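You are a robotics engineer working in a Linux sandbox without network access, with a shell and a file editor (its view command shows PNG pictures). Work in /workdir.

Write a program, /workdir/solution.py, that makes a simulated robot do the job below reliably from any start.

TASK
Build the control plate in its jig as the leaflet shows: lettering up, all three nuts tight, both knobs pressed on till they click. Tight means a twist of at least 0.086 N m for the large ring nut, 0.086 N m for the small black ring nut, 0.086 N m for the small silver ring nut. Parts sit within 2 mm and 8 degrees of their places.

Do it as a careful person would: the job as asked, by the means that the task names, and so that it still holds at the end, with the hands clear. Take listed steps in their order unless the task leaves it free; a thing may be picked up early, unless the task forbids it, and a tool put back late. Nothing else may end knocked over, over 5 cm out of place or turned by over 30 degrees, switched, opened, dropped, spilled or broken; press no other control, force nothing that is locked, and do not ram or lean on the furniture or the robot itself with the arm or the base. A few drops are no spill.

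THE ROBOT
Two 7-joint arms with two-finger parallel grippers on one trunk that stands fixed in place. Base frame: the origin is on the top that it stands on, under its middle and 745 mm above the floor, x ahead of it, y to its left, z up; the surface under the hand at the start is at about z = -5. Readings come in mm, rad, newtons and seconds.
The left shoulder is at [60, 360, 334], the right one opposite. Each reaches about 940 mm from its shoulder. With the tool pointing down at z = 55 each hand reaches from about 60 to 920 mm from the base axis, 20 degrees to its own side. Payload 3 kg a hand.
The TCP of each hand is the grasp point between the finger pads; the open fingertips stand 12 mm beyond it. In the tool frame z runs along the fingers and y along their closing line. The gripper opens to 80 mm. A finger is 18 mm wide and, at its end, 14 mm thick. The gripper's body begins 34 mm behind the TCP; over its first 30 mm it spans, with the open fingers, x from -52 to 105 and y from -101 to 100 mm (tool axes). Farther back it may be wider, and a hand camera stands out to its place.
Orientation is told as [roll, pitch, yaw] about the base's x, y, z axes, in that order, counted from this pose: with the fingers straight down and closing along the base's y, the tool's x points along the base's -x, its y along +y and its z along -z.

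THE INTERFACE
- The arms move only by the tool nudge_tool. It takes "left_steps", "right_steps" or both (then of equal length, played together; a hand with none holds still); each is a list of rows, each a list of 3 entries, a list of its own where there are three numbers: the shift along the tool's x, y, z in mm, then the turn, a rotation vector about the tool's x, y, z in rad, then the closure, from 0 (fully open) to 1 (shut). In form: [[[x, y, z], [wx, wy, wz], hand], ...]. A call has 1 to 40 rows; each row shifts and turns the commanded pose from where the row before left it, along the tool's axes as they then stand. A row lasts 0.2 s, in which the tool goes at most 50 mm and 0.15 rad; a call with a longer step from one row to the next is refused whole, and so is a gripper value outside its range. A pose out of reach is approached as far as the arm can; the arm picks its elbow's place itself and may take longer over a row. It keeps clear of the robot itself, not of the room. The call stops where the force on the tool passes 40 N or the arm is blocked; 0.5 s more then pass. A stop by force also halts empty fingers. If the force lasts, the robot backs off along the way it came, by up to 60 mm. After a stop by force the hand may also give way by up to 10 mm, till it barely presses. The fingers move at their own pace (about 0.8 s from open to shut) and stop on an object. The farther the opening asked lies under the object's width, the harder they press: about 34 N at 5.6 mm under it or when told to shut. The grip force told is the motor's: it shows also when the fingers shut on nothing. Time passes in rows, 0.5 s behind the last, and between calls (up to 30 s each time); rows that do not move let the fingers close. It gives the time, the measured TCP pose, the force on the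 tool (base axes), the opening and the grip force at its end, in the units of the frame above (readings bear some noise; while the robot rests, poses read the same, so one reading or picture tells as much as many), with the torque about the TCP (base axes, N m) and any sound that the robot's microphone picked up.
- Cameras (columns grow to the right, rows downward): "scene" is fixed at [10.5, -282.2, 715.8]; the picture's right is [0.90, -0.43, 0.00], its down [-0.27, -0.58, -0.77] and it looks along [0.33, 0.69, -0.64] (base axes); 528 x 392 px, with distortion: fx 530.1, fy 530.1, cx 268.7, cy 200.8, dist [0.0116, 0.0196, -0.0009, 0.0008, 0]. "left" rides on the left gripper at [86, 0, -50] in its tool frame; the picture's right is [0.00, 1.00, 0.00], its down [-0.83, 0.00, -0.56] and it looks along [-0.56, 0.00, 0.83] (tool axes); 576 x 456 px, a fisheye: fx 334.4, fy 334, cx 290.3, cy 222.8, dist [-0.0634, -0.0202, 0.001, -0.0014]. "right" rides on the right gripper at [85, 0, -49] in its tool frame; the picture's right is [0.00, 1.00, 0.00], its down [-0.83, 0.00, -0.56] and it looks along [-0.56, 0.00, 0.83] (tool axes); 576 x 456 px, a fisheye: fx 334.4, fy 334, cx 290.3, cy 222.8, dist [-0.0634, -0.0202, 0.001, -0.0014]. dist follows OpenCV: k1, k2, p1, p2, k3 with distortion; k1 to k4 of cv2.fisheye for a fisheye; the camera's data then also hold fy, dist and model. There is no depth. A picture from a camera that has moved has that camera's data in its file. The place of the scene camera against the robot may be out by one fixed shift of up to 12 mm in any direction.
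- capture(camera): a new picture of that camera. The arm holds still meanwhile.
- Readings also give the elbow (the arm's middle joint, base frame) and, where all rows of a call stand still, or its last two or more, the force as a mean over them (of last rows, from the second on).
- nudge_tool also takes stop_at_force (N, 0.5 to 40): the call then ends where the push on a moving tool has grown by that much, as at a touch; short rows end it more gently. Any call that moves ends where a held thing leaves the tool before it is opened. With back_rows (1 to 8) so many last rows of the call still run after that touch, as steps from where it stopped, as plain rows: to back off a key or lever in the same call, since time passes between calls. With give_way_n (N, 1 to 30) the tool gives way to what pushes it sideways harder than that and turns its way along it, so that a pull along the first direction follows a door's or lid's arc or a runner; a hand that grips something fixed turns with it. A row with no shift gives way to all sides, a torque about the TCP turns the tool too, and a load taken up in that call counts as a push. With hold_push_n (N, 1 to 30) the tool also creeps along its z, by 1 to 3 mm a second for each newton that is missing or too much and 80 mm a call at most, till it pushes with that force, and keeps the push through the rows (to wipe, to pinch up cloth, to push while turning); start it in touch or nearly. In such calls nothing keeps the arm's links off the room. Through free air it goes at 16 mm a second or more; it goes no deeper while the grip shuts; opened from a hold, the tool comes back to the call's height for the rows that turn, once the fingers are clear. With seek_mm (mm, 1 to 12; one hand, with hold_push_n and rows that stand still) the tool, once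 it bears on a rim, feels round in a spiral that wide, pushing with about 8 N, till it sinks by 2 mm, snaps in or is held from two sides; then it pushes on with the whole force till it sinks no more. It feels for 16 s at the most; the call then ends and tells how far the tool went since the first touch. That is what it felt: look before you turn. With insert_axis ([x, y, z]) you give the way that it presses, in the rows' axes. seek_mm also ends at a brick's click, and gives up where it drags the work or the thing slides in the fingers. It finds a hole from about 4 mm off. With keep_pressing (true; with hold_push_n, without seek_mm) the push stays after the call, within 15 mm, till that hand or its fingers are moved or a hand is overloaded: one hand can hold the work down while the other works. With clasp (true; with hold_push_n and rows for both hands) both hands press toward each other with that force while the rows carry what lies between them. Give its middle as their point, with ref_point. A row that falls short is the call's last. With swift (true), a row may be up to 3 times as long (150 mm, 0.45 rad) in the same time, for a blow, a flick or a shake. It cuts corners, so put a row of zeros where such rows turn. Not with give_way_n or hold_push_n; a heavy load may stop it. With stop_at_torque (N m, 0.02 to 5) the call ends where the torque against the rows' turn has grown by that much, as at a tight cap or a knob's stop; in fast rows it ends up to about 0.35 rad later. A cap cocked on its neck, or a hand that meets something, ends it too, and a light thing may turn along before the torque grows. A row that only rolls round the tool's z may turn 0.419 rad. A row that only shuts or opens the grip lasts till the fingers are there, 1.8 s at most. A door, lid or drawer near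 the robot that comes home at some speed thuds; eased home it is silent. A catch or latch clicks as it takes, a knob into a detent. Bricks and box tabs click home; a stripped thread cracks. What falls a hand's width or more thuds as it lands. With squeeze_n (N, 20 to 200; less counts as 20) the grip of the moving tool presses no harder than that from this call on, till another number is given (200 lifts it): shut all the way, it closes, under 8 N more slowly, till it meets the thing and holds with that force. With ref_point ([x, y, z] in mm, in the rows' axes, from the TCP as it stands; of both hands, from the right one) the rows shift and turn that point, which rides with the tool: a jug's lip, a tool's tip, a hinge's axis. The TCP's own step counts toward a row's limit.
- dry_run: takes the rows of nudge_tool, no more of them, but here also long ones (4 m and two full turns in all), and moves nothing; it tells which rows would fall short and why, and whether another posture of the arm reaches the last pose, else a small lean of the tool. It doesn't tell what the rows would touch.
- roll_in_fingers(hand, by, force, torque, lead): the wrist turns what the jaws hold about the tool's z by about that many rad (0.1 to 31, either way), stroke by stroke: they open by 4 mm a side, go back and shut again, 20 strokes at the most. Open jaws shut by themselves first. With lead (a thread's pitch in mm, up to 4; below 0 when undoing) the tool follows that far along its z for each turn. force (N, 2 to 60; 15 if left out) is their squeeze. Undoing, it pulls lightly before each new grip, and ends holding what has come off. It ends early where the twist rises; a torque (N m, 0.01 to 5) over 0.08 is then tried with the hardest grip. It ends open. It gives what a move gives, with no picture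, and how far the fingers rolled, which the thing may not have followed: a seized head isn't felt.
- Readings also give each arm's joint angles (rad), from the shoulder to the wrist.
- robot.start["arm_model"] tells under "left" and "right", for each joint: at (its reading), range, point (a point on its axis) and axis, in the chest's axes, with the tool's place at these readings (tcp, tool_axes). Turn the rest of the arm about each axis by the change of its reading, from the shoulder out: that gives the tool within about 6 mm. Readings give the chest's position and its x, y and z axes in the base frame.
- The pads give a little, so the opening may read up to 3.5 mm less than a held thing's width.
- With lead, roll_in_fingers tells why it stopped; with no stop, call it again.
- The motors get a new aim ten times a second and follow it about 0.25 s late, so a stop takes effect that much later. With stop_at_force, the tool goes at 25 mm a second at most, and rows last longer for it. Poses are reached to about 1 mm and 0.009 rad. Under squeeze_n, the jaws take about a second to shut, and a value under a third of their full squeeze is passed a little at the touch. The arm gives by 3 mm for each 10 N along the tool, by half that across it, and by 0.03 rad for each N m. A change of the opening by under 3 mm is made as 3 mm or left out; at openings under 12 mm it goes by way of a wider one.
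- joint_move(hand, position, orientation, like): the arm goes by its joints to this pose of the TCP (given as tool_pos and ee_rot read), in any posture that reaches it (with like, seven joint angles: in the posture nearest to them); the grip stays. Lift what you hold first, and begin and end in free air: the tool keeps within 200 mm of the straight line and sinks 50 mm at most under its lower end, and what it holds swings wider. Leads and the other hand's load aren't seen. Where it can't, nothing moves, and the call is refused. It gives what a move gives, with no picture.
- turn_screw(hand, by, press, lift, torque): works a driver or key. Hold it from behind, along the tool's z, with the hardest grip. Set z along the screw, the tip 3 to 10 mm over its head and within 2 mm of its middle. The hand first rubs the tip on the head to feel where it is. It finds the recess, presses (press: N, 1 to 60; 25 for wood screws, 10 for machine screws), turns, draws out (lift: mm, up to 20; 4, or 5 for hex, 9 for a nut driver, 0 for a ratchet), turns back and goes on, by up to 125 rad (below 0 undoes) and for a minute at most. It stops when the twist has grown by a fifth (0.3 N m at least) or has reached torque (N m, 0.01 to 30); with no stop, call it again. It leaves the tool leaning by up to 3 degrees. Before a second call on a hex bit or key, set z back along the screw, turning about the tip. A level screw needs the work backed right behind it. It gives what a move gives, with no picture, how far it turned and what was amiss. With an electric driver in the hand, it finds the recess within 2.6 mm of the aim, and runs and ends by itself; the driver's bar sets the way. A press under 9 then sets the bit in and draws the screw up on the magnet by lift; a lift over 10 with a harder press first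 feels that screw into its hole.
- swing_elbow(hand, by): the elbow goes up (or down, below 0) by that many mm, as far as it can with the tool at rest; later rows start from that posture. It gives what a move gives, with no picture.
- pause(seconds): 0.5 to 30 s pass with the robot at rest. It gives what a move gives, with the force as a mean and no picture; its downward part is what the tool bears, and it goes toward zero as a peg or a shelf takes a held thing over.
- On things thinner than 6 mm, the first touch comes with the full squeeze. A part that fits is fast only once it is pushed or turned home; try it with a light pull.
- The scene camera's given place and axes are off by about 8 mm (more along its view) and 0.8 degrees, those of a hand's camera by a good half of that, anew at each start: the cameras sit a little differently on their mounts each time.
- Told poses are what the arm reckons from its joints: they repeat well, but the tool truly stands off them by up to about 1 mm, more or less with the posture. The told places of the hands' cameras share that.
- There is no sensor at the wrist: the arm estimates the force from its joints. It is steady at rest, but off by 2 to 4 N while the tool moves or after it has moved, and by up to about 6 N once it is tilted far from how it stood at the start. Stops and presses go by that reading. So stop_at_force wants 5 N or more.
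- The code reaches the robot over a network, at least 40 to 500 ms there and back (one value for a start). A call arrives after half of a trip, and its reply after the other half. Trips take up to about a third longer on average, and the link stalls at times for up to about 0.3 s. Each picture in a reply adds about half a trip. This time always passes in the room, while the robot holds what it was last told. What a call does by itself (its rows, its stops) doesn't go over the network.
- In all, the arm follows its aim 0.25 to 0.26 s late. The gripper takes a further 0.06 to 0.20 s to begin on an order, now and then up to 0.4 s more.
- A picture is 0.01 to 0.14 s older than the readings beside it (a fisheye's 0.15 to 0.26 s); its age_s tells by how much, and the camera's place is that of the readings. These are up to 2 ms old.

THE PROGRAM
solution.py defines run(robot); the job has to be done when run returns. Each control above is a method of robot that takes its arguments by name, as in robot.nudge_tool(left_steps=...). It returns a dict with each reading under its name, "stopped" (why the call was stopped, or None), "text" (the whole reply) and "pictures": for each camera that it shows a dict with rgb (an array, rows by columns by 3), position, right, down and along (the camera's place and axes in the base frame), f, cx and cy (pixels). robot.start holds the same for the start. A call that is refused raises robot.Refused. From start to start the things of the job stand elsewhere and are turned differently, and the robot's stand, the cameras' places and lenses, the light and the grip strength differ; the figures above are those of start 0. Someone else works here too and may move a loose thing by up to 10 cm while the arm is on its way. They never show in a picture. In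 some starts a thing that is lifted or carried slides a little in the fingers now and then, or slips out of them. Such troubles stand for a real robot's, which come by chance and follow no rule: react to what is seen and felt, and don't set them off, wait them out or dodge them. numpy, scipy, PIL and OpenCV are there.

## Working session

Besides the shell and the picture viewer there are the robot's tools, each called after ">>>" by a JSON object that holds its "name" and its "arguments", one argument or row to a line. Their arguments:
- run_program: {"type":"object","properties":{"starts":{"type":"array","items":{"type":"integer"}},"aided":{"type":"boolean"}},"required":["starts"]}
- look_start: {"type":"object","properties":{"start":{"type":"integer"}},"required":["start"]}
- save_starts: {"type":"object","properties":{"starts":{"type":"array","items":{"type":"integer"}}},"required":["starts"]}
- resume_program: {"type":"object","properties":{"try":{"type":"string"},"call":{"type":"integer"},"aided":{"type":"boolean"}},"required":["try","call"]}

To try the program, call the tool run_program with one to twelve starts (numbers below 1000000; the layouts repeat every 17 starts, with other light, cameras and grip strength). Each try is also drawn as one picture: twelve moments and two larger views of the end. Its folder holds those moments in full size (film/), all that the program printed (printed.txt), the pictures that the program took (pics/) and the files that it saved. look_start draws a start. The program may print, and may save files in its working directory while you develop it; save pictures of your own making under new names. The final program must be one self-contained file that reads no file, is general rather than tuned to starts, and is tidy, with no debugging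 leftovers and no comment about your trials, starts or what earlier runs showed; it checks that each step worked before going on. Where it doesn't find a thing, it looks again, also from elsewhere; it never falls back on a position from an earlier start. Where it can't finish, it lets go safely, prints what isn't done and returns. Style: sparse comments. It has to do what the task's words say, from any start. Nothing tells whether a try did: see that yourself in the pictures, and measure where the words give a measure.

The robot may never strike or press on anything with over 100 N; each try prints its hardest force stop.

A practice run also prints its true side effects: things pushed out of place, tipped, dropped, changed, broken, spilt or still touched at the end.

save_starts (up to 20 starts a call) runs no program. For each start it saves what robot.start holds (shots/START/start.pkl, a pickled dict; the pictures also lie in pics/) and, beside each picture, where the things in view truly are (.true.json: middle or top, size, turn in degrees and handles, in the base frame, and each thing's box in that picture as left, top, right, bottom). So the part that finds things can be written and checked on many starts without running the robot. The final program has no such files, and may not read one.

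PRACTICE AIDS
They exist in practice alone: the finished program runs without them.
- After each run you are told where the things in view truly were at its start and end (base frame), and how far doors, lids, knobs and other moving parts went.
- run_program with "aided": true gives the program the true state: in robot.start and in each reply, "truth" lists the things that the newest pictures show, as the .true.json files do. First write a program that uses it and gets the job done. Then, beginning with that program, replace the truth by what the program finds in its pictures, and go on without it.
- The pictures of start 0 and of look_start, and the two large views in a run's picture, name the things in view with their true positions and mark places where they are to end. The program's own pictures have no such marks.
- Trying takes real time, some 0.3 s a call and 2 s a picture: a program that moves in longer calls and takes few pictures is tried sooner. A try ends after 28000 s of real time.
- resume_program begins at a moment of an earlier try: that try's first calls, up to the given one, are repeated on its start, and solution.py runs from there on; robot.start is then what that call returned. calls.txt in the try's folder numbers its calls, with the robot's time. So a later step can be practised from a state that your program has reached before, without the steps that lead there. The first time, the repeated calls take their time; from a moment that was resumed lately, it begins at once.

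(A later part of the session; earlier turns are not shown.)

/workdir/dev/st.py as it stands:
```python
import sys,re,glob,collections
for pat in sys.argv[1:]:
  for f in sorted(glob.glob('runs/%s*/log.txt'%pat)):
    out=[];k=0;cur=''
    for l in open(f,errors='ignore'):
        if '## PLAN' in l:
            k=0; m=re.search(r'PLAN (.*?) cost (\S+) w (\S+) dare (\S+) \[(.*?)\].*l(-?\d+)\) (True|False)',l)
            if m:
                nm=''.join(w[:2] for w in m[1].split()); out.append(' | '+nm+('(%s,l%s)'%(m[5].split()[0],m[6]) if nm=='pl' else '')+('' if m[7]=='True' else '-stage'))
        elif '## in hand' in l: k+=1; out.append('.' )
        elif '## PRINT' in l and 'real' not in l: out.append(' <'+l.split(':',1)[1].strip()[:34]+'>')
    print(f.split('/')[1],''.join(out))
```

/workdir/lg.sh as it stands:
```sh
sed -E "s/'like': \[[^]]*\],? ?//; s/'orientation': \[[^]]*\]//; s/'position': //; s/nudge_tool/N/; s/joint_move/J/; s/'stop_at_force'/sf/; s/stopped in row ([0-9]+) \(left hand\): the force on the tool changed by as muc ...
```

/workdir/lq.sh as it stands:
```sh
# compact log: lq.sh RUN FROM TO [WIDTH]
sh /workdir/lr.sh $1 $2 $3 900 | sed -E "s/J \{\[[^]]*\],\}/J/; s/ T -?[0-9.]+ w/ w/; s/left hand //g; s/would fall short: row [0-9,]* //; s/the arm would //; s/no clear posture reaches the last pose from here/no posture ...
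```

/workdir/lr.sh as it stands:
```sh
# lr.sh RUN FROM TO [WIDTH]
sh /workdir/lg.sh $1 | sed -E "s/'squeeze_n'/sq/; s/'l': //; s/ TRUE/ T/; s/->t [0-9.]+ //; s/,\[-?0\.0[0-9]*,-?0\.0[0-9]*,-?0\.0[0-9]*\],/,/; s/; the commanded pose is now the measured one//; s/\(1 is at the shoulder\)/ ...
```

>>> {"name": "run_program", "arguments": {
  "starts": [251,252,253,256,258,259,260,261,262,263,264,270]
}}

```text
start 251: the program ran to its end; ended at 1767 s after 1088 calls; force stops 0; side effects: none; picture: runs/046_start251/film.png
truly, at the start (base frame, mm): toggle switch middle [243.0, 502.0, 31.0], turned -87.0 degrees; blue volume pot middle [246.0, 207.0, 27.0], turned 78.0 degrees; green tone pot middle [171.0, 280.0, 13.0], turned -177.0 degrees; brass control plate middle [345.0, 461.0, 13.0], turned -87.0 degrees; large ring nut middle [266.0, 118.0, 15.0], turned -87.0 degrees; small black ring nut middle [269.0, 66.0, 15.0], turned -87.0 degrees; black dome knob middle [353.0, 92.0, 21.0], turned -87.0 degrees; small silver ring nut middle [271.0, 14.0, 15.0], turned -87.0 degrees; cream dome knob middle [355.0, 36.0, 21.0], turned -87.0 degrees; control plate leaflet middle [548.0, 262.0, 124.0], turned -90.0 degrees; alloy jig middle [304.0, 260.0, 15.0], turned -87.0 degrees; control plate work board middle [304.0, 260.0, 5.0], turned -87.0 degrees; black bobbin middle [357.0, -98.0, 11.0], turned -87.0 degrees; double-coil pickup leaflet middle [586.0, -317.0, 124.0], turned -87.0 degrees; bar magnet middle [379.0, -197.0, 14.0], turned -87.0 degrees
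truly, at the end (base frame, mm): toggle switch middle [302.0, 311.0, 41.0], turned -89.0 degrees; green tone pot middle [305.0, 207.0, 37.0], turned -89.0 degrees; brass control plate middle [305.0, 259.0, 41.0], turned -87.0 degrees; large ring nut middle [302.0, 311.0, 45.0], turned -100.0 degrees; small black ring nut middle [305.0, 259.0, 45.0], turned -101.0 degrees; black dome knob middle [305.0, 259.0, 58.0], turned -87.0 degrees; small silver ring nut middle [308.0, 207.0, 45.0], turned -100.0 degrees; cream dome knob middle [308.0, 207.0, 58.0], turned -86.0 degrees; control plate leaflet middle [548.0, 262.0, 124.0], turned -90.0 degrees; alloy jig middle [305.0, 259.0, 15.0], turned -87.0 degrees; control plate work board middle [305.0, 260.0, 5.0], turned -87.0 degrees; double-coil pickup leaflet middle [586.0, -317.0, 124.0], turned -87.0 degrees; pickup base plate middle [333.0, -329.0, 30.0], turned -87.0 degrees; humbucker work board middle [333.0, -329.0, 7.0], turned -87.0 degrees
[1088] real 2306 s

start 252: the program ran to its end; ended at 2575 s after 1750 calls; force stops 0; side effects: none; picture: runs/046_start252/film.png
truly, at the start (base frame, mm): toggle switch middle [223.0, 553.0, 35.0], turned -90.0 degrees; blue volume pot middle [402.0, 499.0, 17.0], turned 123.0 degrees; green tone pot middle [364.0, 145.0, 31.0], turned 97.0 degrees; brass control plate middle [323.0, 507.0, 16.0], turned -90.0 degrees; large ring nut middle [225.0, 168.0, 18.0], turned -90.0 degrees; small black ring nut middle [225.0, 116.0, 18.0], turned -90.0 degrees; black dome knob middle [310.0, 138.0, 24.0], turned -90.0 degrees; small silver ring nut middle [225.0, 64.0, 18.0], turned -90.0 degrees; cream dome knob middle [310.0, 82.0,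 24.0], turned -90.0 degrees; control plate leaflet middle [570.0, 294.0, 127.0], turned -94.0 degrees; black bobbin middle [304.0, -52.0, 14.0], turned -90.0 degrees; bar magnet middle [320.0, -152.0, 17.0], turned -90.0 degrees; cream bobbin middle [234.0, -52.0, 14.0], turned -90.0 degrees; alloy jig middle [271.0, 308.0, 18.0], turned -90.0 degrees; double-coil pickup leaflet middle [521.0, -284.0, 127.0], turned -90.0 degrees; control plate work board middle [271.0, 308.0, 8.0], turned -90.0 degrees
truly, at the end (base frame, mm): toggle switch middle [271.0, 360.0, 45.0], turned -94.0 degrees; brass control plate middle [271.0, 308.0, 44.0], turned -90.0 degrees; large ring nut middle [271.0, 360.0, 48.0], turned -94.0 degrees; black dome knob middle [270.0, 308.0, 61.0], turned -93.0 degrees; cream dome knob middle [270.0, 256.0, 61.0], turned -91.0 degrees; control plate leaflet middle [570.0, 294.0, 127.0], turned -94.0 degrees; alloy jig middle [271.0, 308.0, 18.0], turned -90.0 degrees; double-coil pickup leaflet middle [521.0, -284.0, 127.0], turned -90.0 degrees; control plate work board middle [271.0, 308.0, 8.0], turned -90.0 degrees
[156] Trying again: a part slipped in the fingers.
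[575] Trying again: a part slipped in the fingers.
[1750] real 2784 s

start 253: the program ran to its end; ended at 2171 s after 1042 calls; force stops 0; side effects: none; picture: runs/046_start253/film.png
truly, at the start (base frame, mm): toggle switch middle [267.0, 666.0, 36.0], turned -90.0 degrees; blue volume pot middle [245.0, 464.0, 32.0], turned 52.0 degrees; green tone pot middle [448.0, 477.0, 18.0], turned 10.0 degrees; brass control plate middle [367.0, 620.0, 18.0], turned -90.0 degrees; large ring nut middle [270.0, 281.0, 20.0], turned -90.0 degrees; small black ring nut middle [269.0, 229.0, 20.0], turned -90.0 degrees; black dome knob middle [354.0, 251.0, 26.0], turned -90.0 degrees; small silver ring nut middle [269.0, 177.0, 20.0], turned -90.0 degrees; cream dome knob middle [354.0, 195.0, 26.0], turned -90.0 degrees; double-coil pickup leaflet middle [565.0, -171.0, 128.0], turned -90.0 degrees; bar magnet middle [364.0, -39.0, 18.0], turned -90.0 degrees; black bobbin middle [348.0, 61.0, 15.0], turned -90.0 degrees; steel keeper bar middle [307.0, -39.0, 18.0], turned -90.0 degrees; control plate leaflet middle [589.0, 476.0, 128.0], turned -91.0 degrees; alloy jig middle [316.0, 421.0, 19.0], turned -90.0 degrees; cream bobbin middle [278.0, 61.0, 15.0], turned -90.0 degrees
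truly, at the end (base frame, mm): toggle switch middle [315.0, 473.0, 46.0], turned -94.0 degrees; green tone pot middle [311.0, 369.0, 42.0], turned -93.0 degrees; brass control plate middle [315.0, 421.0, 46.0], turned -90.0 degrees; large ring nut middle [315.0, 473.0, 50.0], turned -110.0 degrees; black dome knob middle [315.0, 421.0, 63.0], turned -90.0 degrees; cream dome knob middle [315.0, 369.0, 63.0], turned -90.0 degrees; alloy jig middle [315.0, 421.0, 19.0], turned -90.0 degrees; control plate leaflet middle [589.0, 476.0, 128.0], turned -91.0 degrees; control plate work board middle [315.0, 421.0, 10.0], turned -90.0 degrees; double-coil pickup leaflet middle [565.0, -171.0, 128.0], turned -90.0 degrees; black bobbin middle [348.0, 61.0, 15.0], turned -90.0 degrees; cream bobbin middle [278.0, 61.0, 15.0], turned -90.0 degrees
[1042] real 2610 s

start 256: the program ran to its end; ended at 1806 s after 1086 calls; force stops 0; side effects: none; picture: runs/046_start256/film.png
truly, at the start (base frame, mm): toggle switch middle [207.0, 582.0, 35.0], turned -87.0 degrees; blue volume pot middle [136.0, 514.0, 17.0], turned -28.0 degrees; green tone pot middle [352.0, 293.0, 31.0], turned 13.0 degrees; brass control plate middle [309.0, 542.0, 16.0], turned -87.0 degrees; large ring nut middle [233.0, 198.0, 18.0], turned -87.0 degrees; small black ring nut middle [236.0, 146.0, 18.0], turned -87.0 degrees; black dome knob middle [320.0, 173.0, 24.0], turned -87.0 degrees; small silver ring nut middle [239.0, 95.0, 18.0], turned -87.0 degrees; cream dome knob middle [323.0, 117.0, 24.0], turned -87.0 degrees; control plate leaflet middle [558.0, 340.0, 127.0], turned -85.0 degrees; double-coil pickup leaflet middle [556.0, -234.0, 127.0],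 turned -87.0 degrees; alloy jig middle [270.0, 341.0, 18.0], turned -87.0 degrees; control plate work board middle [270.0, 341.0, 8.0], turned -87.0 degrees; black bobbin middle [325.0, -17.0, 14.0], turned -87.0 degrees; bar magnet middle [348.0, -116.0, 17.0], turned -87.0 degrees
truly, at the end (base frame, mm): toggle switch middle [267.0, 393.0, 45.0], turned -89.0 degrees; brass control plate middle [270.0, 341.0, 44.0], turned -86.0 degrees; large ring nut middle [267.0, 393.0, 48.0], turned -73.0 degrees; black dome knob middle [270.0, 341.0, 61.0], turned -88.0 degrees; cream dome knob middle [273.0, 289.0, 61.0], turned -85.0 degrees; control plate leaflet middle [558.0, 340.0, 127.0], turned -85.0 degrees; alloy jig middle [270.0, 341.0, 18.0], turned -87.0 degrees; control plate work board middle [270.0, 341.0, 8.0], turned -87.0 degrees; double-coil pickup leaflet middle [556.0, -234.0, 127.0], turned -87.0 degrees
[1086] real 2247 s

start 258: the program ran to its end; ended at 2198 s after 1150 calls; force stops 0; side effects: none; picture: runs/046_start258/film.png
truly, at the start (base frame, mm): toggle switch middle [260.0, 529.0, 37.0], turned -93.0 degrees; blue volume pot middle [414.0, 345.0, 19.0], turned 162.0 degrees; green tone pot middle [209.0, 301.0, 33.0], turned 146.0 degrees; brass control plate middle [357.0, 477.0, 19.0], turned -93.0 degrees; large ring nut middle [244.0, 144.0, 21.0], turned -93.0 degrees; small black ring nut middle [241.0, 92.0, 21.0], turned -93.0 degrees; black dome knob middle [327.0, 110.0, 27.0], turned -93.0 degrees; small silver ring nut middle [238.0, 40.0, 21.0], turned -93.0 degrees; cream dome knob middle [324.0, 54.0, 27.0], turned -93.0 degrees; alloy jig middle [297.0, 281.0, 20.0], turned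 -93.0 degrees; control plate work board middle [297.0, 281.0, 11.0], turned -93.0 degrees; control plate leaflet middle [563.0, 335.0, 129.0], turned -91.0 degrees; black bobbin middle [312.0, -80.0, 16.0], turned -93.0 degrees; double-coil pickup leaflet middle [518.0, -322.0, 129.0], turned -93.0 degrees; bar magnet middle [323.0, -181.0, 19.0], turned -93.0 degrees; cream bobbin middle [242.0, -76.0, 16.0], turned -93.0 degrees
truly, at the end (base frame, mm): toggle switch middle [300.0, 333.0, 47.0], turned -96.0 degrees; green tone pot middle [291.0, 229.0, 43.0], turned -96.0 degrees; brass control plate middle [298.0, 281.0, 47.0], turned -93.0 degrees; large ring nut middle [300.0, 333.0, 51.0], turned -104.0 degrees; black dome knob middle [297.0, 281.0, 64.0], turned -94.0 degrees; small silver ring nut middle [294.0, 229.0, 51.0], turned -111.0 degrees; cream dome knob middle [294.0, 229.0, 64.0], turned -93.0 degrees; control plate leaflet middle [563.0, 335.0, 129.0], turned -91.0 degrees; alloy jig middle [297.0, 281.0, 20.0], turned -93.0 degrees; double-coil pickup leaflet middle [518.0, -322.0, 129.0], turned -93.0 degrees; control plate work board middle [297.0, 281.0, 11.0], turned -93.0 degrees
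[209] Trying again: the green pot does not sit in the fingers as it should.
[1146] real 2594 s

start 259: the program ran to its end; ended at 1736 s after 1003 calls; force stops 0; side effects: none; picture: runs/046_start259/film.png
truly, at the start (base frame, mm): toggle switch middle [251.0, 680.0, 36.0], turned -91.0 degrees; blue volume pot middle [169.0, 679.0, 18.0], turned 94.0 degrees; green tone pot middle [151.0, 629.0, 18.0], turned -76.0 degrees; brass control plate middle [350.0, 632.0, 18.0], turned -91.0 degrees; large ring nut middle [249.0, 295.0, 19.0], turned -91.0 degrees; small black ring nut middle [248.0, 243.0, 19.0], turned -91.0 degrees; black dome knob middle [333.0, 263.0, 25.0], turned -91.0 degrees; small silver ring nut middle [247.0, 191.0, 19.0], turned -91.0 degrees; cream dome knob middle [332.0, 207.0, 25.0], turned -91.0 degrees; double-coil pickup leaflet middle [539.0, -161.0, 128.0], turned -91.0 degrees; bar magnet middle [339.0, -27.0, 18.0], turned -91.0 degrees; black bobbin middle [324.0, 73.0, 15.0], turned -91.0 degrees; alloy jig middle [296.0, 434.0, 19.0], turned -91.0 degrees; steel keeper bar middle [282.0, -26.0, 18.0], turned -91.0 degrees; control plate leaflet middle [523.0, 388.0, 128.0], turned -94.0 degrees; control plate work board middle [296.0, 434.0, 9.0], turned -91.0 degrees
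truly, at the end (base frame, mm): toggle switch middle [298.0, 485.0, 46.0], turned -95.0 degrees; brass control plate middle [297.0, 433.0, 45.0], turned -91.0 degrees; large ring nut middle [298.0, 485.0, 50.0], turned -100.0 degrees; black dome knob middle [297.0, 433.0, 63.0], turned -91.0 degrees; cream dome knob middle [296.0, 381.0, 63.0], turned -87.0 degrees; control plate leaflet middle [523.0, 388.0, 128.0], turned -94.0 degrees; alloy jig middle [297.0, 433.0, 19.0], turned -91.0 degrees; control plate work board middle [297.0, 434.0, 9.0], turned -91.0 degrees; double-coil pickup leaflet middle [539.0, -161.0, 128.0], turned -91.0 degrees; black bobbin middle [324.0, 73.0, 15.0], turned -91.0 degrees; cream bobbin middle [254.0, 75.0, 15.0], turned -91.0 degrees
[1001] real 2241 s

start 260: the program ran to its end; ended at 2420 s after 1249 calls; force stops 0; side effects: none; picture: runs/046_start260/film.png
truly, at the start (base frame, mm): toggle switch middle [163.0, 619.0, 40.0], turned -83.0 degrees; blue volume pot middle [324.0, 271.0, 36.0], turned 63.0 degrees; green tone pot middle [365.0, 561.0, 8.0], turned 166.0 degrees; brass control plate middle [268.0, 585.0, 21.0], turned -83.0 degrees; large ring nut middle [214.0, 237.0, 23.0], turned -83.0 degrees; small black ring nut middle [220.0, 185.0, 23.0], turned -83.0 degrees; black dome knob middle [302.0, 217.0, 29.0], turned -83.0 degrees; small silver ring nut middle [226.0, 134.0, 23.0], turned -83.0 degrees; cream dome knob middle [309.0, 162.0, 29.0], turned -83.0 degrees; control plate leaflet middle [515.0, 411.0, 132.0], turned -89.0 degrees; double-coil pickup leaflet middle [564.0, -174.0, 132.0], turned -83.0 degrees; alloy jig middle [242.0, 381.0, 23.0], turned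 -83.0 degrees; control plate work board middle [242.0, 381.0, 13.0], turned -83.0 degrees; bar magnet middle [348.0, -69.0, 22.0], turned -83.0 degrees; black bobbin middle [320.0, 28.0, 19.0], turned -83.0 degrees
truly, at the end (base frame, mm): toggle switch middle [236.0, 432.0, 50.0], turned -86.0 degrees; brass control plate middle [242.0, 380.0, 49.0], turned -83.0 degrees; large ring nut middle [236.0, 432.0, 53.0], turned -24.0 degrees; black dome knob middle [242.0, 381.0, 66.0], turned -83.0 degrees; cream dome knob middle [248.0, 329.0, 66.0], turned -83.0 degrees; control plate leaflet middle [515.0, 411.0, 132.0], turned -89.0 degrees; alloy jig middle [242.0, 381.0, 23.0], turned -83.0 degrees; control plate work board middle [242.0, 381.0, 13.0], turned -83.0 degrees; double-coil pickup leaflet middle [564.0, -174.0, 132.0], turned -83.0 degrees; mounting ring middle [287.0, -351.0, 23.0], turned -83.0 degrees; black bobbin middle [320.0, 28.0, 19.0], turned -83.0 degrees
[1243] real 3043 s

start 261: the program ran to its end; ended at 1955 s after 1122 calls; force stops 0; side effects: none; picture: runs/046_start261/film.png
truly, at the start (base frame, mm): toggle switch middle [242.0, 692.0, 39.0], turned -88.0 degrees; blue volume pot middle [453.0, 450.0, 7.0], turned 31.0 degrees; green tone pot middle [419.0, 697.0, 21.0], turned 76.0 degrees; brass control plate middle [344.0, 650.0, 21.0], turned -88.0 degrees; large ring nut middle [263.0, 307.0, 23.0], turned -88.0 degrees; small black ring nut middle [265.0, 255.0, 23.0], turned -88.0 degrees; black dome knob middle [349.0, 281.0, 29.0], turned -88.0 degrees; small silver ring nut middle [267.0, 203.0, 23.0], turned -88.0 degrees; cream dome knob middle [351.0, 225.0, 29.0], turned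 -88.0 degrees; alloy jig middle [302.0, 449.0, 22.0], turned -88.0 degrees; double-coil pickup leaflet middle [579.0, -130.0, 131.0], turned -88.0 degrees; control plate work board middle [302.0, 449.0, 13.0], turned -88.0 degrees; control plate leaflet middle [582.0, 408.0, 131.0], turned -93.0 degrees; bar magnet middle [373.0, -9.0, 21.0], turned -88.0 degrees; black bobbin middle [352.0, 91.0, 18.0], turned -88.0 degrees; steel keeper bar middle [316.0, -11.0, 21.0], turned -88.0 degrees
truly, at the end (base frame, mm): toggle switch middle [300.0, 500.0, 49.0], turned -90.0 degrees; brass control plate middle [303.0, 448.0, 49.0], turned -87.0 degrees; large ring nut middle [300.0, 500.0, 53.0], turned -101.0 degrees; black dome knob middle [302.0, 448.0, 66.0], turned -88.0 degrees; cream dome knob middle [305.0, 396.0, 66.0], turned -88.0 degrees; control plate leaflet middle [582.0, 408.0, 131.0], turned -93.0 degrees; alloy jig middle [302.0, 448.0, 22.0], turned -88.0 degrees; control plate work board middle [302.0, 449.0, 13.0], turned -88.0 degrees; black bobbin middle [352.0, 91.0, 18.0], turned -88.0 degrees; cream bobbin middle [282.0, 88.0, 18.0], turned -88.0 degrees; double-coil pickup leaflet middle [579.0, -130.0, 131.0], turned -88.0 degrees
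[1121] real 2521 s

start 262: the program ran to its end; ended at 2666 s after 1313 calls; force stops 0; side effects: none; picture: runs/046_start262/film.png
truly, at the start (base frame, mm): toggle switch middle [193.0, 629.0, 31.0], turned -87.0 degrees; blue volume pot middle [125.0, 508.0, 13.0], turned 76.0 degrees; green tone pot middle [143.0, 238.0, 13.0], turned 73.0 degrees; brass control plate middle [295.0, 588.0, 13.0], turned -87.0 degrees; large ring nut middle [216.0, 245.0, 15.0], turned -87.0 degrees; small black ring nut middle [218.0, 193.0, 15.0], turned -87.0 degrees; black dome knob middle [302.0, 218.0, 21.0], turned -87.0 degrees; small silver ring nut middle [220.0, 141.0, 15.0], turned -87.0 degrees; cream dome knob middle [304.0, 163.0, 21.0], turned -87.0 degrees; control plate leaflet middle [498.0, 322.0, 124.0], turned -80.0 degrees; alloy jig middle [254.0, 387.0, 15.0], turned -87.0 degrees; double-coil pickup leaflet middle [534.0, -192.0, 124.0], turned -87.0 degrees; control plate work board middle [254.0, 387.0, 5.0], turned -87.0 degrees; black bobbin middle [305.0, 28.0, 11.0], turned -87.0 degrees; bar magnet middle [327.0, -71.0, 14.0], turned -87.0 degrees; steel keeper bar middle [270.0, -73.0, 14.0], turned -87.0 degrees
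truly, at the end (base frame, mm): toggle switch middle [252.0, 439.0, 41.0], turned -90.0 degrees; green tone pot middle [253.0, 335.0, 37.0], turned -90.0 degrees; brass control plate middle [255.0, 387.0, 41.0], turned -88.0 degrees; large ring nut middle [252.0, 439.0, 45.0], turned -23.0 degrees; black dome knob middle [254.0, 387.0, 58.0], turned -87.0 degrees; cream dome knob middle [256.0, 335.0, 58.0], turned -88.0 degrees; control plate leaflet middle [498.0, 322.0, 124.0], turned -80.0 degrees; alloy jig middle [254.0, 387.0, 15.0], turned -88.0 degrees; control plate work board middle [254.0, 387.0, 5.0], turned -87.0 degrees; double-coil pickup leaflet middle [534.0, -192.0, 124.0], turned -87.0 degrees
[1308] real 3070 s

start 263: the program ran to its end; ended at 1813 s after 1115 calls; force stops 0; side effects: none; picture: runs/046_start263/film.png
truly, at the start (base frame, mm): toggle switch middle [210.0, 607.0, 33.0], turned -87.0 degrees; blue volume pot middle [131.0, 446.0, 15.0], turned 80.0 degrees; green tone pot middle [344.0, 382.0, 29.0], turned -2.0 degrees; brass control plate middle [312.0, 567.0, 15.0], turned -87.0 degrees; large ring nut middle [236.0, 223.0, 17.0], turned -87.0 degrees; small black ring nut middle [239.0, 171.0, 17.0], turned -87.0 degrees; black dome knob middle [322.0, 198.0, 23.0], turned -87.0 degrees; small silver ring nut middle [242.0, 119.0, 17.0], turned -87.0 degrees; cream dome knob middle [325.0, 142.0, 23.0], turned -87.0 degrees; control plate leaflet middle [538.0, 374.0, 126.0], turned -97.0 degrees; alloy jig middle [273.0, 365.0, 17.0], turned -87.0 degrees; double-coil pickup leaflet middle [559.0, -210.0, 126.0], turned -87.0 degrees; control plate work board middle [273.0, 365.0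, 7.0], turned -87.0 degrees; black bobbin middle [328.0, 8.0, 13.0], turned -87.0 degrees; bar magnet middle [350.0, -91.0, 16.0], turned -87.0 degrees; steel keeper bar middle [294.0, -94.0, 16.0], turned -87.0 degrees
truly, at the end (base frame, mm): toggle switch middle [271.0, 417.0, 43.0], turned -90.0 degrees; green tone pot middle [273.0, 313.0, 39.0], turned -90.0 degrees; brass control plate middle [274.0, 365.0, 43.0], turned -87.0 degrees; large ring nut middle [271.0, 417.0, 47.0], turned -52.0 degrees; black dome knob middle [273.0, 365.0, 60.0], turned -87.0 degrees; cream dome knob middle [276.0, 313.0, 60.0], turned -87.0 degrees; control plate leaflet middle [538.0, 374.0, 126.0], turned -97.0 degrees; alloy jig middle [273.0, 365.0, 17.0], turned -87.0 degrees; control plate work board middle [273.0, 365.0, 7.0], turned -87.0 degrees; double-coil pickup leaflet middle [559.0, -210.0, 126.0], turned -87.0 degrees
[93] Trying again: a straight move is out of reach.
[1114] real 2392 s

start 264: the program ran to its end; ended at 1894 s after 1109 calls; force stops 0; side effects: none; picture: runs/046_start264/film.png
truly, at the start (base frame, mm): toggle switch middle [245.0, 511.0, 36.0], turned -91.0 degrees; blue volume pot middle [195.0, 398.0, 32.0], turned -172.0 degrees; green tone pot middle [373.0, 146.0, 32.0], turned 175.0 degrees; brass control plate middle [344.0, 462.0, 17.0], turned -91.0 degrees; large ring nut middle [242.0, 125.0, 19.0], turned -91.0 degrees; small black ring nut middle [241.0, 73.0, 19.0], turned -91.0 degrees; black dome knob middle [327.0, 94.0, 25.0], turned -91.0 degrees; small silver ring nut middle [240.0, 22.0, 19.0], turned -91.0 degrees; cream dome knob middle [326.0, 38.0, 25.0], turned -91.0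 degrees; control plate leaflet middle [547.0, 164.0, 128.0], turned -105.0 degrees; alloy jig middle [290.0, 265.0, 19.0], turned -91.0 degrees; control plate work board middle [290.0, 265.0, 9.0], turned -91.0 degrees
truly, at the end (base frame, mm): toggle switch middle [292.0, 316.0, 46.0], turned -95.0 degrees; blue volume pot middle [287.0, 264.0, 42.0], turned -94.0 degrees; green tone pot middle [286.0, 212.0, 42.0], turned -94.0 degrees; brass control plate middle [291.0, 264.0, 45.0], turned -91.0 degrees; large ring nut middle [292.0, 316.0, 49.0], turned -104.0 degrees; black dome knob middle [290.0, 264.0, 62.0], turned -94.0 degrees; small silver ring nut middle [289.0, 212.0, 49.0], turned -106.0 degrees; cream dome knob middle [289.0, 212.0, 62.0], turned -96.0 degrees; control plate leaflet middle [547.0, 164.0, 128.0], turned -105.0 degrees; alloy jig middle [290.0, 264.0, 19.0], turned -92.0 degrees; double-coil pickup leaflet middle [532.0, -331.0, 128.0], turned -91.0 degrees; control plate work board middle [290.0, 264.0, 9.0], turned -91.0 degrees; pickup base plate middle [278.0, -325.0, 34.0], turned -91.0 degrees
[1109] real 2335 s

start 270: the program ran to its end; ended at 1890 s after 1080 calls; force stops 0; side effects: none; picture: runs/046_start270/film.png
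truly, at the start (base frame, mm): toggle switch middle [267.0, 666.0, 36.0], turned -90.0 degrees; blue volume pot middle [245.0, 464.0, 32.0], turned 52.0 degrees; green tone pot middle [448.0, 477.0, 18.0], turned 10.0 degrees; brass control plate middle [367.0, 620.0, 18.0], turned -90.0 degrees; large ring nut middle [270.0, 281.0, 20.0], turned -90.0 degrees; small black ring nut middle [269.0, 229.0, 20.0], turned -90.0 degrees; black dome knob middle [354.0, 251.0, 26.0], turned -90.0 degrees; small silver ring nut middle [269.0, 177.0, 20.0], turned -90.0 degrees; cream dome knob middle [354.0, 195.0, 26.0], turned -90.0 degrees; control plate leaflet middle [589.0, 476.0, 129.0], turned -91.0 degrees; double-coil pickup leaflet middle [565.0, -171.0, 129.0], turned -90.0 degrees; black bobbin middle [348.0, 61.0, 16.0], turned -90.0 degrees; bar magnet middle [364.0, -39.0, 19.0], turned -90.0 degrees; alloy jig middle [316.0, 421.0, 20.0], turned -90.0 degrees; control plate work board middle [316.0, 421.0, 10.0], turned -90.0 degrees; cream bobbin middle [278.0, 61.0, 16.0], turned -90.0 degrees
truly, at the end (base frame, mm): toggle switch middle [316.0, 473.0, 46.0], turned -94.0 degrees; brass control plate middle [316.0, 421.0, 46.0], turned -91.0 degrees; large ring nut middle [316.0, 473.0, 50.0], turned -105.0 degrees; black dome knob middle [316.0, 421.0, 63.0], turned -93.0 degrees; cream dome knob middle [315.0, 369.0, 63.0], turned -91.0 degrees; alloy jig middle [316.0, 421.0, 20.0], turned -91.0 degrees; control plate leaflet middle [589.0, 476.0, 129.0], turned -91.0 degrees; control plate work board middle [316.0, 421.0, 10.0], turned -90.0 degrees; double-coil pickup leaflet middle [565.0, -171.0, 129.0], turned -90.0 degrees; black bobbin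 middle [348.0, 61.0, 16.0], turned -90.0 degrees; cream bobbin middle [278.0, 61.0, 16.0], turned -90.0 degrees
[774] Trying again: the silver nut is not on its place.
[1080] real 2591 s
```

```bash
cd /workdir; cp -r src tmp/src_046; python3 dev/st.py 046 2>&1 | tail -60; cat > chk.sh <<'E'
for d in runs/$1_*; do s=$(basename $d); echo $s snaps $(sh lg.sh $s | grep -ac snap) twist $(sh lg.sh $s | grep -a roll_in | grep -a twist | grep -aoE "torque': [0-9.]+" | cut -d' ' -f2| tr '\n' ' ') crack/thud $(sh lg.sh $s | grep -aciE 'crack|thud'); done
E
sh chk.sh 046; sh lg.sh 046_start252 | grep -aE "PLAN|PRINT|BUILT|seen|SEEN" | cut -c1-170 | sed -n 8,75p; sh lq.sh 046_start270 768 790 200
```

```text
046_start251  | tosw. | blpo.. | grpo-stage. | grpo. | pl(0.,l-0). | lanu. | blnu. | sinu. | blkn. | crkn.
046_start252  | tosw. | blpo.. | grpo <a part slipped in the fingers.> | grpo. | pl(0.,l-0).. | lanu. | blnu <a part slipped in the fingers.> | blnu. | sinu. | blkn. | crkn.
046_start253  | tosw. | blpo.. | grpo. | pl(0.,l-0). | lanu. | blnu. | sinu. | blkn. | crkn.
046_start256  | tosw. | blpo.. | grpo. | pl(44.,l0).. | lanu. | blnu. | sinu. | blkn. | crkn.
046_start258  | tosw. | blpo. | grpo.. <the green pot does not sit in the > | grpo. | pl(0.,l-0). | lanu. | blnu. | sinu. | blkn. | crkn.
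046_start259  | tosw. | blpo. | grpo. | pl(0.,l0). | lanu. | blnu. | sinu. | blkn. | crkn.
046_start260  | tosw-stage. | tosw.. | blpo. | grpo-stage. | grpo-stage. | grpo. | pl(65.,l-20). | lanu. | blnu. | sinu. | blkn.. | crkn.
046_start261  | tosw.. | blpo-stage. | blpo-stage. | blpo. | grpo. | pl(0.,l-0). | lanu. | blnu. | sinu. | blkn. | crkn.
046_start262  | tosw. | blpo-stage. | blpo.. | grpo-stage. | grpo. | pl(-54.,l-0). | lanu. | blnu. | sinu. | blkn.. | crkn.
046_start263  | tosw. | blpo-stage <a straight move is out of reach.> | blpo-stage. | blpo. | grpo. | pl(44.,l-0). | lanu. | blnu. | sinu. | blkn. | crkn..
046_start264  | tosw. | blpo-stage. | blpo.. | grpo. | pl(0.,l-0). | lanu. | blnu. | sinu. | blkn. | crkn..
046_start270  | tosw.. | blpo. | grpo. | pl(0.,l0). | lanu.. | blnu. | sinu. <the silver nut is not on its place> | blkn. | crkn.
046_start251 snaps 2 twist 0.12 0.12 0.12 0.12 0.12 0.12 crack/thud 0
046_start252 snaps 2 twist 0.12 0.12 0.12 0.12 0.12 0.12 crack/thud 0
046_start253 snaps 2 twist 0.12 0.12 0.12 0.12 0.12 0.12 crack/thud 0
046_start256 snaps 2 twist 0.12 0.12 0.12 0.12 0.12 0.12 crack/thud 0
046_start258 snaps 2 twist 0.12 0.12 0.12 0.12 0.12 0.12 crack/thud 0
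046_start259 snaps 2 twist 0.12 0.12 0.12 0.12 0.12 0.12 crack/thud 0
046_start260 snaps 2 twist 0.12 0.12 0.12 0.12 0.12 0.12 crack/thud 0
046_start261 snaps 2 twist 0.12 0.12 0.12 0.12 0.12 0.12 crack/thud 0
046_start262 snaps 2 twist 0.12 0.12 0.12 0.12 0.12 0.12 0.12 crack/thud 0
046_start263 snaps 2 twist 0.12 0.12 0.12 0.12 0.12 0.12 crack/thud 0
046_start264 snaps 2 twist 0.12 0.12 0.12 0.12 0.12 0.12 crack/thud 0
046_start270 snaps 2 twist 0.12 0.12 0.12 0.12 0.12 0.12 crack/thud 0
   ## seen blue pot c73 0.77 [399.3 496.9  -5.9] yaw 123.4 tilt 0.0 
   ## seen blue pot c128 0.71 [270.8 308.2  19.3] yaw -89.9 tilt 0.3 
   ## BUILT blue pot 
   ## PLAN green pot cost 2.9 w 17.6 dare 0 [ 0.  0. 28.] (360 145 36 y6 l0) (271 255 46 y180 l0) True [52.  0. 10.] tilt 0
   ## seen green pot c139 0.78 [361.  144.3   7.8] yaw 97.4 tilt 0.2 
   ## PRINT Trying again: a part slipped in the fingers.
   ## seen green pot c170 0.72 [360.2 145.2   7.5] yaw 92.9 tilt 0.1 
   ## PLAN green pot cost 2.8 w 17.6 dare 0 [ 0.  0. 28.] (360 145 35 y3 l0) (271 255 46 y180 l0) True [52.  0. 10.] tilt 0
   ## seen green pot c177 0.79 [360.7 143.9   7.9] yaw 94.8 tilt 0.1 
   ## seen green pot c220 0.71 [269.8 256.6  19. ] yaw -90.4 tilt 0.3 
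   ## BUILT green pot 
   ## seen toggle switch c229 0.47 [270.2 359.2  20.6] yaw -89.6 tilt 0.3 
   ## seen blue pot c229 0.77 [269.8 307.2  17.7] yaw -90.1 tilt 0.4 
   ## seen green pot c229 0.73 [269.6 255.4  17.9] yaw -90.8 tilt 0.1 
   ## PLAN plate cost 4.7 w 35.8 dare 0 [0. 0. 7.] (322 506 22 y90 l-0) (271 307 50 y90 l-0) True [ 0.  0. 35.] tilt 0
   ## seen plate c239 0.87 [322.3 506.6  15.4] yaw -90.2 tilt 0.1 
   ## seen plate c291 0.76 [271.6 308.3  43. ] yaw -90.3 tilt 0.6 
   ## BUILT plate 
   ## PLAN large nut cost 7.1 w 18.3 dare 0 [ 0.  0. 13.] (225 167 28 y-150 l0) (271 359 58 y-150 l0) True [-52.   0.  37.] tilt 0
   ## seen large nut c303 0.85 [224.2 168.7  14.9] yaw -90.2 tilt 0.0 
   ## seen large nut c347 0.79 [270.9 360.1  50.3] yaw -90.5 tilt 0.6 
   ## seen large nut c359 0.82 [270.6 360.3  50.2] yaw -90.4 tilt 0.1 
   ## seen large nut c433 0.84 [270.3 360.2  48.5] yaw -90.3 tilt 0.2 
   ## seen large nut c504 0.84 [270.6 360.2  47.2] yaw -90.4 tilt 0.2 
   ## seen large nut c556 0.85 [271.2 360.   45.8] yaw -90.4 tilt 0.1 
   ## BUILT large nut 
   ## PLAN black nut cost 5.9 w 14.3 dare 0 [ 0.  0. 13.] (225 115 28 y-165 l0) (271 307 58 y-165 l0) True [ 0.  0. 37.] tilt 0
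   ## seen black nut c564 0.86 [224.  117.   15.2] yaw -90.2 tilt 0.0 
   ## PRINT Trying again: a part slipped in the fingers.
   ## seen black nut c589 0.84 [224.2 117.5  15.4] yaw -90.2 tilt 0.0 
   ## PLAN black nut cost 6.4 w 14.3 dare 0 [ 0.  0. 13.] (224 117 28 y-105 l0) (271 307 58 y-165 l0) True [ 0.  0. 37.] tilt 0
   ## seen black nut c608 0.86 [224.5 116.8  15.7] yaw -90.2 tilt 0.0 
   ## seen black nut c645 0.69 [270.9 308.   49.9] yaw -90.4 tilt 0.1 
   ## seen black nut c655 0.81 [270.7 308.1  50.2] yaw -90.6 tilt 0.1 
   ## seen black nut c826 0.84 [270.2 308.   48.5] yaw -90.5 tilt 0.1 
   ## seen black nut c1047 0.79 [270.4 308.   46.8] yaw -90.5 tilt 0.1 
   ## seen black nut c1206 0.69 [270.4 307.9  45.7] yaw -90.5 tilt 0.0 
   ## BUILT black nut 
   ## PLAN silver nut cost 5.0 w 14.3 dare 0 [ 0.  0. 13.] (225 63 28 y180 l0) (271 255 58 y180 l0) True [52.  0. 37.] tilt 0
   ## seen silver nut c1214 0.84 [223.8  64.8  15.4] yaw -90.2 tilt 0.0 
   ## seen silver nut c1250 0.69 [270.3 255.5  50.2] yaw -90.3 tilt 0.2 
   ## seen silver nut c1259 0.68 [269.9 256.1  50.1] yaw -90.4 tilt 0.1 
   ## seen silver nut c1392 0.6 [270.1 256.1  48.5] yaw -90.4 tilt 0.2 
   ## seen silver nut c1535 0.59 [269.7 256.   47.1] yaw -90.4 tilt 0.3 
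   ## seen silver nut c1638 0.66 [270.7 256.4  45.6] yaw -90.6 tilt 0.4 
   ## BUILT silver nut 
   ## PLAN black knob cost 2.3 w 19.5 dare 0 [ 0.  0. 15.] (310 137 30 y-165 l0) (271 307 67 y-165 l0) True [ 0.  0. 44.] tilt 0
   ## seen black knob c1647 0.88 [309.1 138.   15.5] yaw -90.2 tilt 0.0 
   ## seen black knob c1677 0.91 [270.3 308.4  54.1] yaw -90.5 tilt 0.1 
   ## seen black knob c1684 0.92 [270.  308.5  54. ] yaw -90.5 tilt 0.2 
   ## BUILT black knob 
   ## PLAN cream knob cost 1.4 w 19.5 dare 0 [ 0.  0. 15.] (310 81 30 y150 l-0) (271 255 67 y150 l-0) True [52.  0. 44.] tilt 0
   ## seen cream knob c1698 0.52 [308.9  82.2  15.4] yaw -90.2 tilt 0.0 
   ## seen cream knob c1730 0.64 [270.3 256.   54. ] yaw -90.5 tilt 0.1 
   ## seen cream knob c1738 0.74 [270.2 256.   54. ] yaw -90.5 tilt 0.1 
   ## BUILT cream knob 
   ## PRINT real 2784 s
769 N {sq: 200,(2,[0,0,0],[0,0,0],0.66)} p [314.8,370.3,82.5] [0.005,-0.003,-2.351] F [1.5,0.0,-0.9] w 27.8 0.0 q [0.48,0.23,-0.66,2.65,-2.69,-0.34,0.2]
770 J p [314.7,370.3,82.6] [0.005,-0.003,-2.351] F [1.6,0.6,-0.1] w 27.8 0.0 q [0.56,0.24,-0.76,2.66,-2.61,-0.35,0.1]
772 N {sf: 12,(1,[0.6,0.1,-3.8],0.66)} p [314.9,370.9,86.8] [0.002,-0.004,-2.358] F [0.5,-1.3,-0.1] w 27.8 0.1 q [0.6,0.23,-0.79,2.66,-2.64,-0.36,0.14]
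773 J p [315.1,370.6,86.8] [0.002,-0.004,-2.358] F [1.6,-1.0,0.4] w 27.8 0.0 q [0.73,0.26,-0.94,2.68,-2.52,-0.38,0.0]
   ## jig [-0.2,0.5,-2.0,0.0,0.0,-0.3] 0.9
   ## over_seat silver nut score 0.27 proud 5.4
   ## NOTSEEN silver nut c774 0.27 [315.3 368.8  49.6] yaw -90.6 tilt 0.5 
   ## PRINT Trying again: the silver nut is not on its place.
776 N {sf: 12,(4,[-0.0,0.0,-14.8],0.66)} p [314.7,370.7,101.3] [0.002,-0.004,-2.358] F [1.2,0.5,-0.4] w 27.8 0.1 q [0.84,0.23,-1.04,2.67,-2.62,-0.41,0.12]
777 J p [484.3,389.4,160.4] [0.503,0.108,-1.031] F [2.0,-0.3,0.6] w 27.8 0.0 q [0.64,-0.09,-0.77,2.71,-1.42,0.35,0.14]
778 J p [357.0,370.8,207.0] [-0.005,0.353,0.002] F [3.0,0.5,-0.5] w 27.8 0.1 q [0.46,-0.41,-0.51,2.76,-0.21,1.11,0.14]
779 N {sq: 200,(2,[0,0,0],[0,0,0],0.0)} p [356.9,370.7,206.8] [0.0,0.349,0.002] F [3.0,-0.2,-0.2] w 79.9 0.1 q [0.46,-0.41,-0.51,2.76,-0.21,1.11,0.15]
781 N {sq: 200,(2,[0,0,0],[0,0,0],0.25)} p [356.9,370.7,206.7] [0.0,0.349,0.002] F [3.1,-0.1,-0.3] w 59.9 0.0 q [0.46,-0.41,-0.51,2.76,-0.21,1.11,0.15]
782 J p [452.1,271.5,222.3] [-0.569,-0.283,-0.258] F [2.2,-0.9,0.8] w 59.9 0.0 q [0.84,-0.39,-0.81,2.76,0.61,0.61,-0.78]
783 J p [474.2,314.9,179.8] [-0.323,-0.611,-0.269] F [1.7,-0.7,2.0] w 59.9 0.1 q [1.23,-0.36,-1.12,2.76,1.44,0.12,-1.73]
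784 J p [333.2,359.7,118.7] [0.0,-0.152,-0.521] F [0.5,-0.4,0.5] w 59.9 0.1 q [1.65,-0.43,-1.44,2.8,2.13,-0.44,-2.54]
   ## jig [-1.2,-0.0,0.5,0.0,-0.0,-0.0] 0.79
   ## over_seat silver nut score 0.66 proud 4.6
   ## seen silver nut c785 0.66 [315.3 369.5  51.2] yaw -90.3 tilt 0.1 
786 N {sq: 200,(2,[0,0,0],[0,0,0],0.66)} p [333.6,359.6,118.4] [-0.001,-0.152,-0.521] F [1.0,-0.2,1.0] w 27.0 0.0 q [1.65,-0.43,-1.44,2.8,2.13,-0.45,-2.54]
788 N {sf: 12,(6,[20.6,-0.3,-1.8],[-0.0,0.151,0.002],0.66)} p [315.7,369.6,118.2] [0.002,0.0,-0.523] F [2.0,0.3,0.1] w 27.0 0.1 q [1.82,-0.4,-1.63,2.73,2.3,-0.56,-2.71]
789 J p [315.8,369.7,118.3] [0.002,0.0,-0.523] F [2.8,0.2,0.4] w 27.0 0.0 q [1.82,-0.42,-1.62,2.73,2.27,-0.57,-2.68]
```

```bash
cd /workdir && for s in 251 262; do sh lg.sh 046_start$s | grep -a roll_in | grep -a -B1 twist | sed -E 's/ q \[[^]]*\]//; s/F \[[^]]*\]//' | cut -c1-330; done; grep -a roll_in runs/046_start251/log.txt | tail -1
```

```text
497 roll_in_fingers {'by': 1.3,'force': 15,'torque': 0.12,'lead': 0.75} ->t 796.6 p [301.4,311.5,55.4] [0.002,0.003,0.798]  T 0.04 w 28.6 0.1 fingers rolled: 1.292 strokes: 2
502 roll_in_fingers {'by': 1.3,'force': 15,'torque': 0.12,'lead': 0.75} ->t 812.1 p [302.5,312.0,55.2] [0.002,-0.003,1.403]  T 0.0 w 28.6 0.1 fingers rolled: 0.384 strokes: 2 stopped: the twist at the wrist rose to the torque asked for
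507 roll_in_fingers {'by': 1.3,'force': 15,'torque': 0.12,'lead': 0.75} ->t 825.4 p [302.1,311.7,55.1] [-0.002,-0.003,1.986]  T 0.04 w 28.6 0.0 fingers rolled: 0.035 strokes: 2 stopped: the twist at the wrist rose to the torque asked for
--
723 roll_in_fingers {'by': 1.3,'force': 15,'torque': 0.12,'lead': 0.75} ->t 1189.4 p [304.2,259.5,54.9] [-0.002,0.002,-0.512]  T -0.04 w 22.8 0.0 fingers rolled: 1.292 strokes: 2
728 roll_in_fingers {'by': 1.3,'force': 15,'torque': 0.12,'lead': 0.75} ->t 1204.5 p [304.3,259.6,54.6] [-0.002,-0.004,0.176]  T -0.07 w 22.8 0.1 fingers rolled: 0.384 strokes: 2 stopped: the twist at the wrist rose to the torque asked for
733 roll_in_fingers {'by': 1.3,'force': 15,'torque': 0.12,'lead': 0.75} ->t 1217.9 p [304.1,259.5,54.4] [0.002,0.002,0.709]  T -0.02 w 22.8 0.1 fingers rolled: 0.035 strokes: 2 stopped: the twist at the wrist rose to the torque asked for
--
960 roll_in_fingers {'by': 1.3,'force': 15,'torque': 0.12,'lead': 0.75} ->t 1598.4 p [307.2,207.1,55.8] [0.003,-0.002,0.01]  T -0.03 w 23.1 0.0 fingers rolled: 1.292 strokes: 2
965 roll_in_fingers {'by': 1.3,'force': 15,'torque': 0.12,'lead': 0.75} ->t 1612.2 p [307.1,207.7,56.2] [0.002,0.0,1.253]  T 0.02 w 23.1 0.1 fingers rolled: 0.035 strokes: 2 stopped: the twist at the wrist rose to the torque asked for
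970 roll_in_fingers {'by': 1.3,'force': 15,'torque': 0.12,'lead': 0.75} ->t 1624.7 p [307.0,206.7,55.4] [0.005,-0.002,1.297]  T 0.04 w 22.8 0.0 fingers rolled: 0.035 strokes: 2 stopped: the twist at the wrist rose to the torque asked for
617 roll_in_fingers {'by': 1.3,'force': 15,'torque': 0.12,'lead': 0.75} ->t 1080.0 p [251.8,439.3,55.7] [0.0,0.003,2.885]  T -0.12 w 28.5 0.0 fingers rolled: 1.292 strokes: 2
622 roll_in_fingers {'by': 1.3,'force': 15,'torque': 0.12,'lead': 0.75} ->t 1096.0 p [251.0,440.6,55.5] [-0.002,-0.005,-2.257]  T -0.06 w 28.5 0.0 fingers rolled: 0.052 strokes: 2 stopped: the twist at the wrist rose to the torque asked for
627 roll_in_fingers {'by': 1.3,'force': 15,'torque': 0.12,'lead': 0.75} ->t 1110.5 p [251.6,440.0,54.9] [0.0,-0.005,-2.33]  T -0.15 w 28.5 0.0 fingers rolled: 0.035 strokes: 2 stopped: the twist at the wrist rose to the torque asked for
--
873 roll_in_fingers {'by': 1.3,'force': 15,'torque': 0.12,'lead': 0.75} ->t 1680.9 p [254.4,387.7,55.6] [0.007,0.005,-3.049]  T -0.11 w 23.2 0.1 fingers rolled: 1.292 strokes: 2
883 roll_in_fingers {'by': 1.3,'force': 15,'torque': 0.12,'lead': 0.75} ->t 1701.2 p [254.6,387.7,55.4] [0.004,0.002,3.124]  T -0.18 w 23.9 0.0 fingers rolled: 0.384 strokes: 2 stopped: the twist at the wrist rose to the torque asked for
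888 roll_in_fingers {'by': 1.3,'force': 15,'torque': 0.12,'lead': 0.75} ->t 1717.5 p [254.6,387.4,55.2] [0.002,0.002,3.128]  T -0.31 w 23.9 0.0 fingers rolled: 0.384 strokes: 2 stopped: the twist at the wrist rose to the torque asked for
--
1150 roll_in_fingers {'by': 1.3,'force': 15,'torque': 0.12,'lead': 0.75} ->t 2388.4 p [256.6,335.7,55.0] [0.0,0.0,3.014]  T -0.19 w 23.2 0.1 fingers rolled: 1.292 strokes: 4
1163 roll_in_fingers {'by': 1.3,'force': 15,'torque': 0.12,'lead': 0.75} ->t 2414.4 p [257.4,335.9,55.0] [0.0,0.002,-3.004]  T -0.11 w 22.8 0.1 fingers rolled: 0.035 strokes: 2 stopped: the twist at the wrist rose to the torque asked for
1168 roll_in_fingers {'by': 1.3,'force': 15,'torque': 0.12,'lead': 0.75} ->t 2445.4 p [256.5,335.6,55.7] [0.0,0.009,2.966]  T -0.19 w 23.2 0.1 fingers rolled: 1.292 strokes: 4
1173 roll_in_fingers {'by': 1.3,'force': 15,'torque': 0.12,'lead': 0.75} ->t 2459.8 p [257.8,335.8,54.9] [0.0,0.002,-3.021]  T -0.08 w 22.8 0.2 fingers rolled: 0.035 strokes: 2 stopped: the twist at the wrist rose to the torque asked for
1178 roll_in_fingers {'by': 1.3,'force': 15,'torque': 0.12,'lead': 0.75} ->t 2473.3 p [257.9,335.8,55.1] [0.0,0.003,-3.023]  T -0.04 w 22.8 0.0 fingers rolled: 0.035 strokes: 2 stopped: the twist at the wrist rose to the torque asked for
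970 roll_in_fingers {'by': 1.3, 'force': 15, 'torque': 0.12, 'lead': 0.75} ->t 1624.7 p [307.0, 206.7, 55.4] [0.005, -0.002, 1.297] F [-0.7, -0.8, 1.5] T 0.04 w 22.8 0.0 q [-0.02, 0.41, 0.77, 2.58, 2.29, -0.38, -0.32] fingers rolled: 0.035 strokes: 2 stopped: the twist at the wrist rose to the torque asked for
```

>>> {"name": "save_starts", "arguments": {
  "starts": [900000,900001,900002,900003,900004,900005,900006,900007,900008,900009,900010,900011,900012,900013,900014,900015,900016,900017,900018,900020]
}}

```text
shots/900000: start.pkl, pics/000_scene.true.json, pics/000_right.true.json, pics/000_left.true.json
shots/900001: start.pkl, pics/000_scene.true.json, pics/000_right.true.json, pics/000_left.true.json
shots/900002: start.pkl, pics/000_scene.true.json, pics/000_right.true.json, pics/000_left.true.json
shots/900003: start.pkl, pics/000_scene.true.json, pics/000_right.true.json, pics/000_left.true.json
shots/900004: start.pkl, pics/000_scene.true.json, pics/000_right.true.json, pics/000_left.true.json
shots/900005: start.pkl, pics/000_scene.true.json, pics/000_right.true.json, pics/000_left.true.json
shots/900006: start.pkl, pics/000_scene.true.json, pics/000_right.true.json, pics/000_left.true.json
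shots/900007: start.pkl, pics/000_scene.true.json, pics/000_right.true.json, pics/000_left.true.json
shots/900008: start.pkl, pics/000_scene.true.json, pics/000_right.true.json, pics/000_left.true.json
shots/900009: start.pkl, pics/000_scene.true.json, pics/000_right.true.json, pics/000_left.true.json
shots/900010: start.pkl, pics/000_scene.true.json, pics/000_right.true.json, pics/000_left.true.json
shots/900011: start.pkl, pics/000_scene.true.json, pics/000_right.true.json, pics/000_left.true.json
shots/900012: start.pkl, pics/000_scene.true.json, pics/000_right.true.json, pics/000_left.true.json
shots/900013: start.pkl, pics/000_scene.true.json, pics/000_right.true.json, pics/000_left.true.json
shots/900014: start.pkl, pics/000_scene.true.json, pics/000_right.true.json, pics/000_left.true.json
shots/900015: start.pkl, pics/000_scene.true.json, pics/000_right.true.json, pics/000_left.true.json
shots/900016: start.pkl, pics/000_scene.true.json, pics/000_right.true.json, pics/000_left.true.json
shots/900017: start.pkl, pics/000_scene.true.json, pics/000_right.true.json, pics/000_left.true.json
shots/900018: start.pkl, pics/000_scene.true.json, pics/000_right.true.json, pics/000_left.true.json
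shots/900020: start.pkl, pics/000_scene.true.json, pics/000_right.true.json, pics/000_left.true.json
```

>>> {"name": "save_starts", "arguments": {
  "starts": [5100,5102,5103,5104,5106,5109,5110,5111,5112,5113,5114,5116,5117,5119,5120,5121,5123,5126,5130,5131]
}}

```text
shots/5100: start.pkl, pics/000_scene.true.json, pics/000_right.true.json, pics/000_left.true.json
shots/5102: start.pkl, pics/000_scene.true.json, pics/000_right.true.json, pics/000_left.true.json
shots/5103: start.pkl, pics/000_scene.true.json, pics/000_right.true.json, pics/000_left.true.json
shots/5104: start.pkl, pics/000_scene.true.json, pics/000_right.true.json, pics/000_left.true.json
shots/5106: start.pkl, pics/000_scene.true.json, pics/000_right.true.json, pics/000_left.true.json
shots/5109: start.pkl, pics/000_scene.true.json, pics/000_right.true.json, pics/000_left.true.json
shots/5110: start.pkl, pics/000_scene.true.json, pics/000_right.true.json, pics/000_left.true.json
shots/5111: start.pkl, pics/000_scene.true.json, pics/000_right.true.json, pics/000_left.true.json
shots/5112: start.pkl, pics/000_scene.true.json, pics/000_right.true.json, pics/000_left.true.json
shots/5113: start.pkl, pics/000_scene.true.json, pics/000_right.true.json, pics/000_left.true.json
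shots/5114: start.pkl, pics/000_scene.true.json, pics/000_right.true.json, pics/000_left.true.json
shots/5116: start.pkl, pics/000_scene.true.json, pics/000_right.true.json, pics/000_left.true.json
shots/5117: start.pkl, pics/000_scene.true.json, pics/000_right.true.json, pics/000_left.true.json
shots/5119: start.pkl, pics/000_scene.true.json, pics/000_right.true.json, pics/000_left.true.json
shots/5120: start.pkl, pics/000_scene.true.json, pics/000_right.true.json, pics/000_left.true.json
shots/5121: start.pkl, pics/000_scene.true.json, pics/000_right.true.json, pics/000_left.true.json
shots/5123: start.pkl, pics/000_scene.true.json, pics/000_right.true.json, pics/000_left.true.json
shots/5126: start.pkl, pics/000_scene.true.json, pics/000_right.true.json, pics/000_left.true.json
shots/5130: start.pkl, pics/000_scene.true.json, pics/000_right.true.json, pics/000_left.true.json
shots/5131: start.pkl, pics/000_scene.true.json, pics/000_right.true.json, pics/000_left.true.json
```

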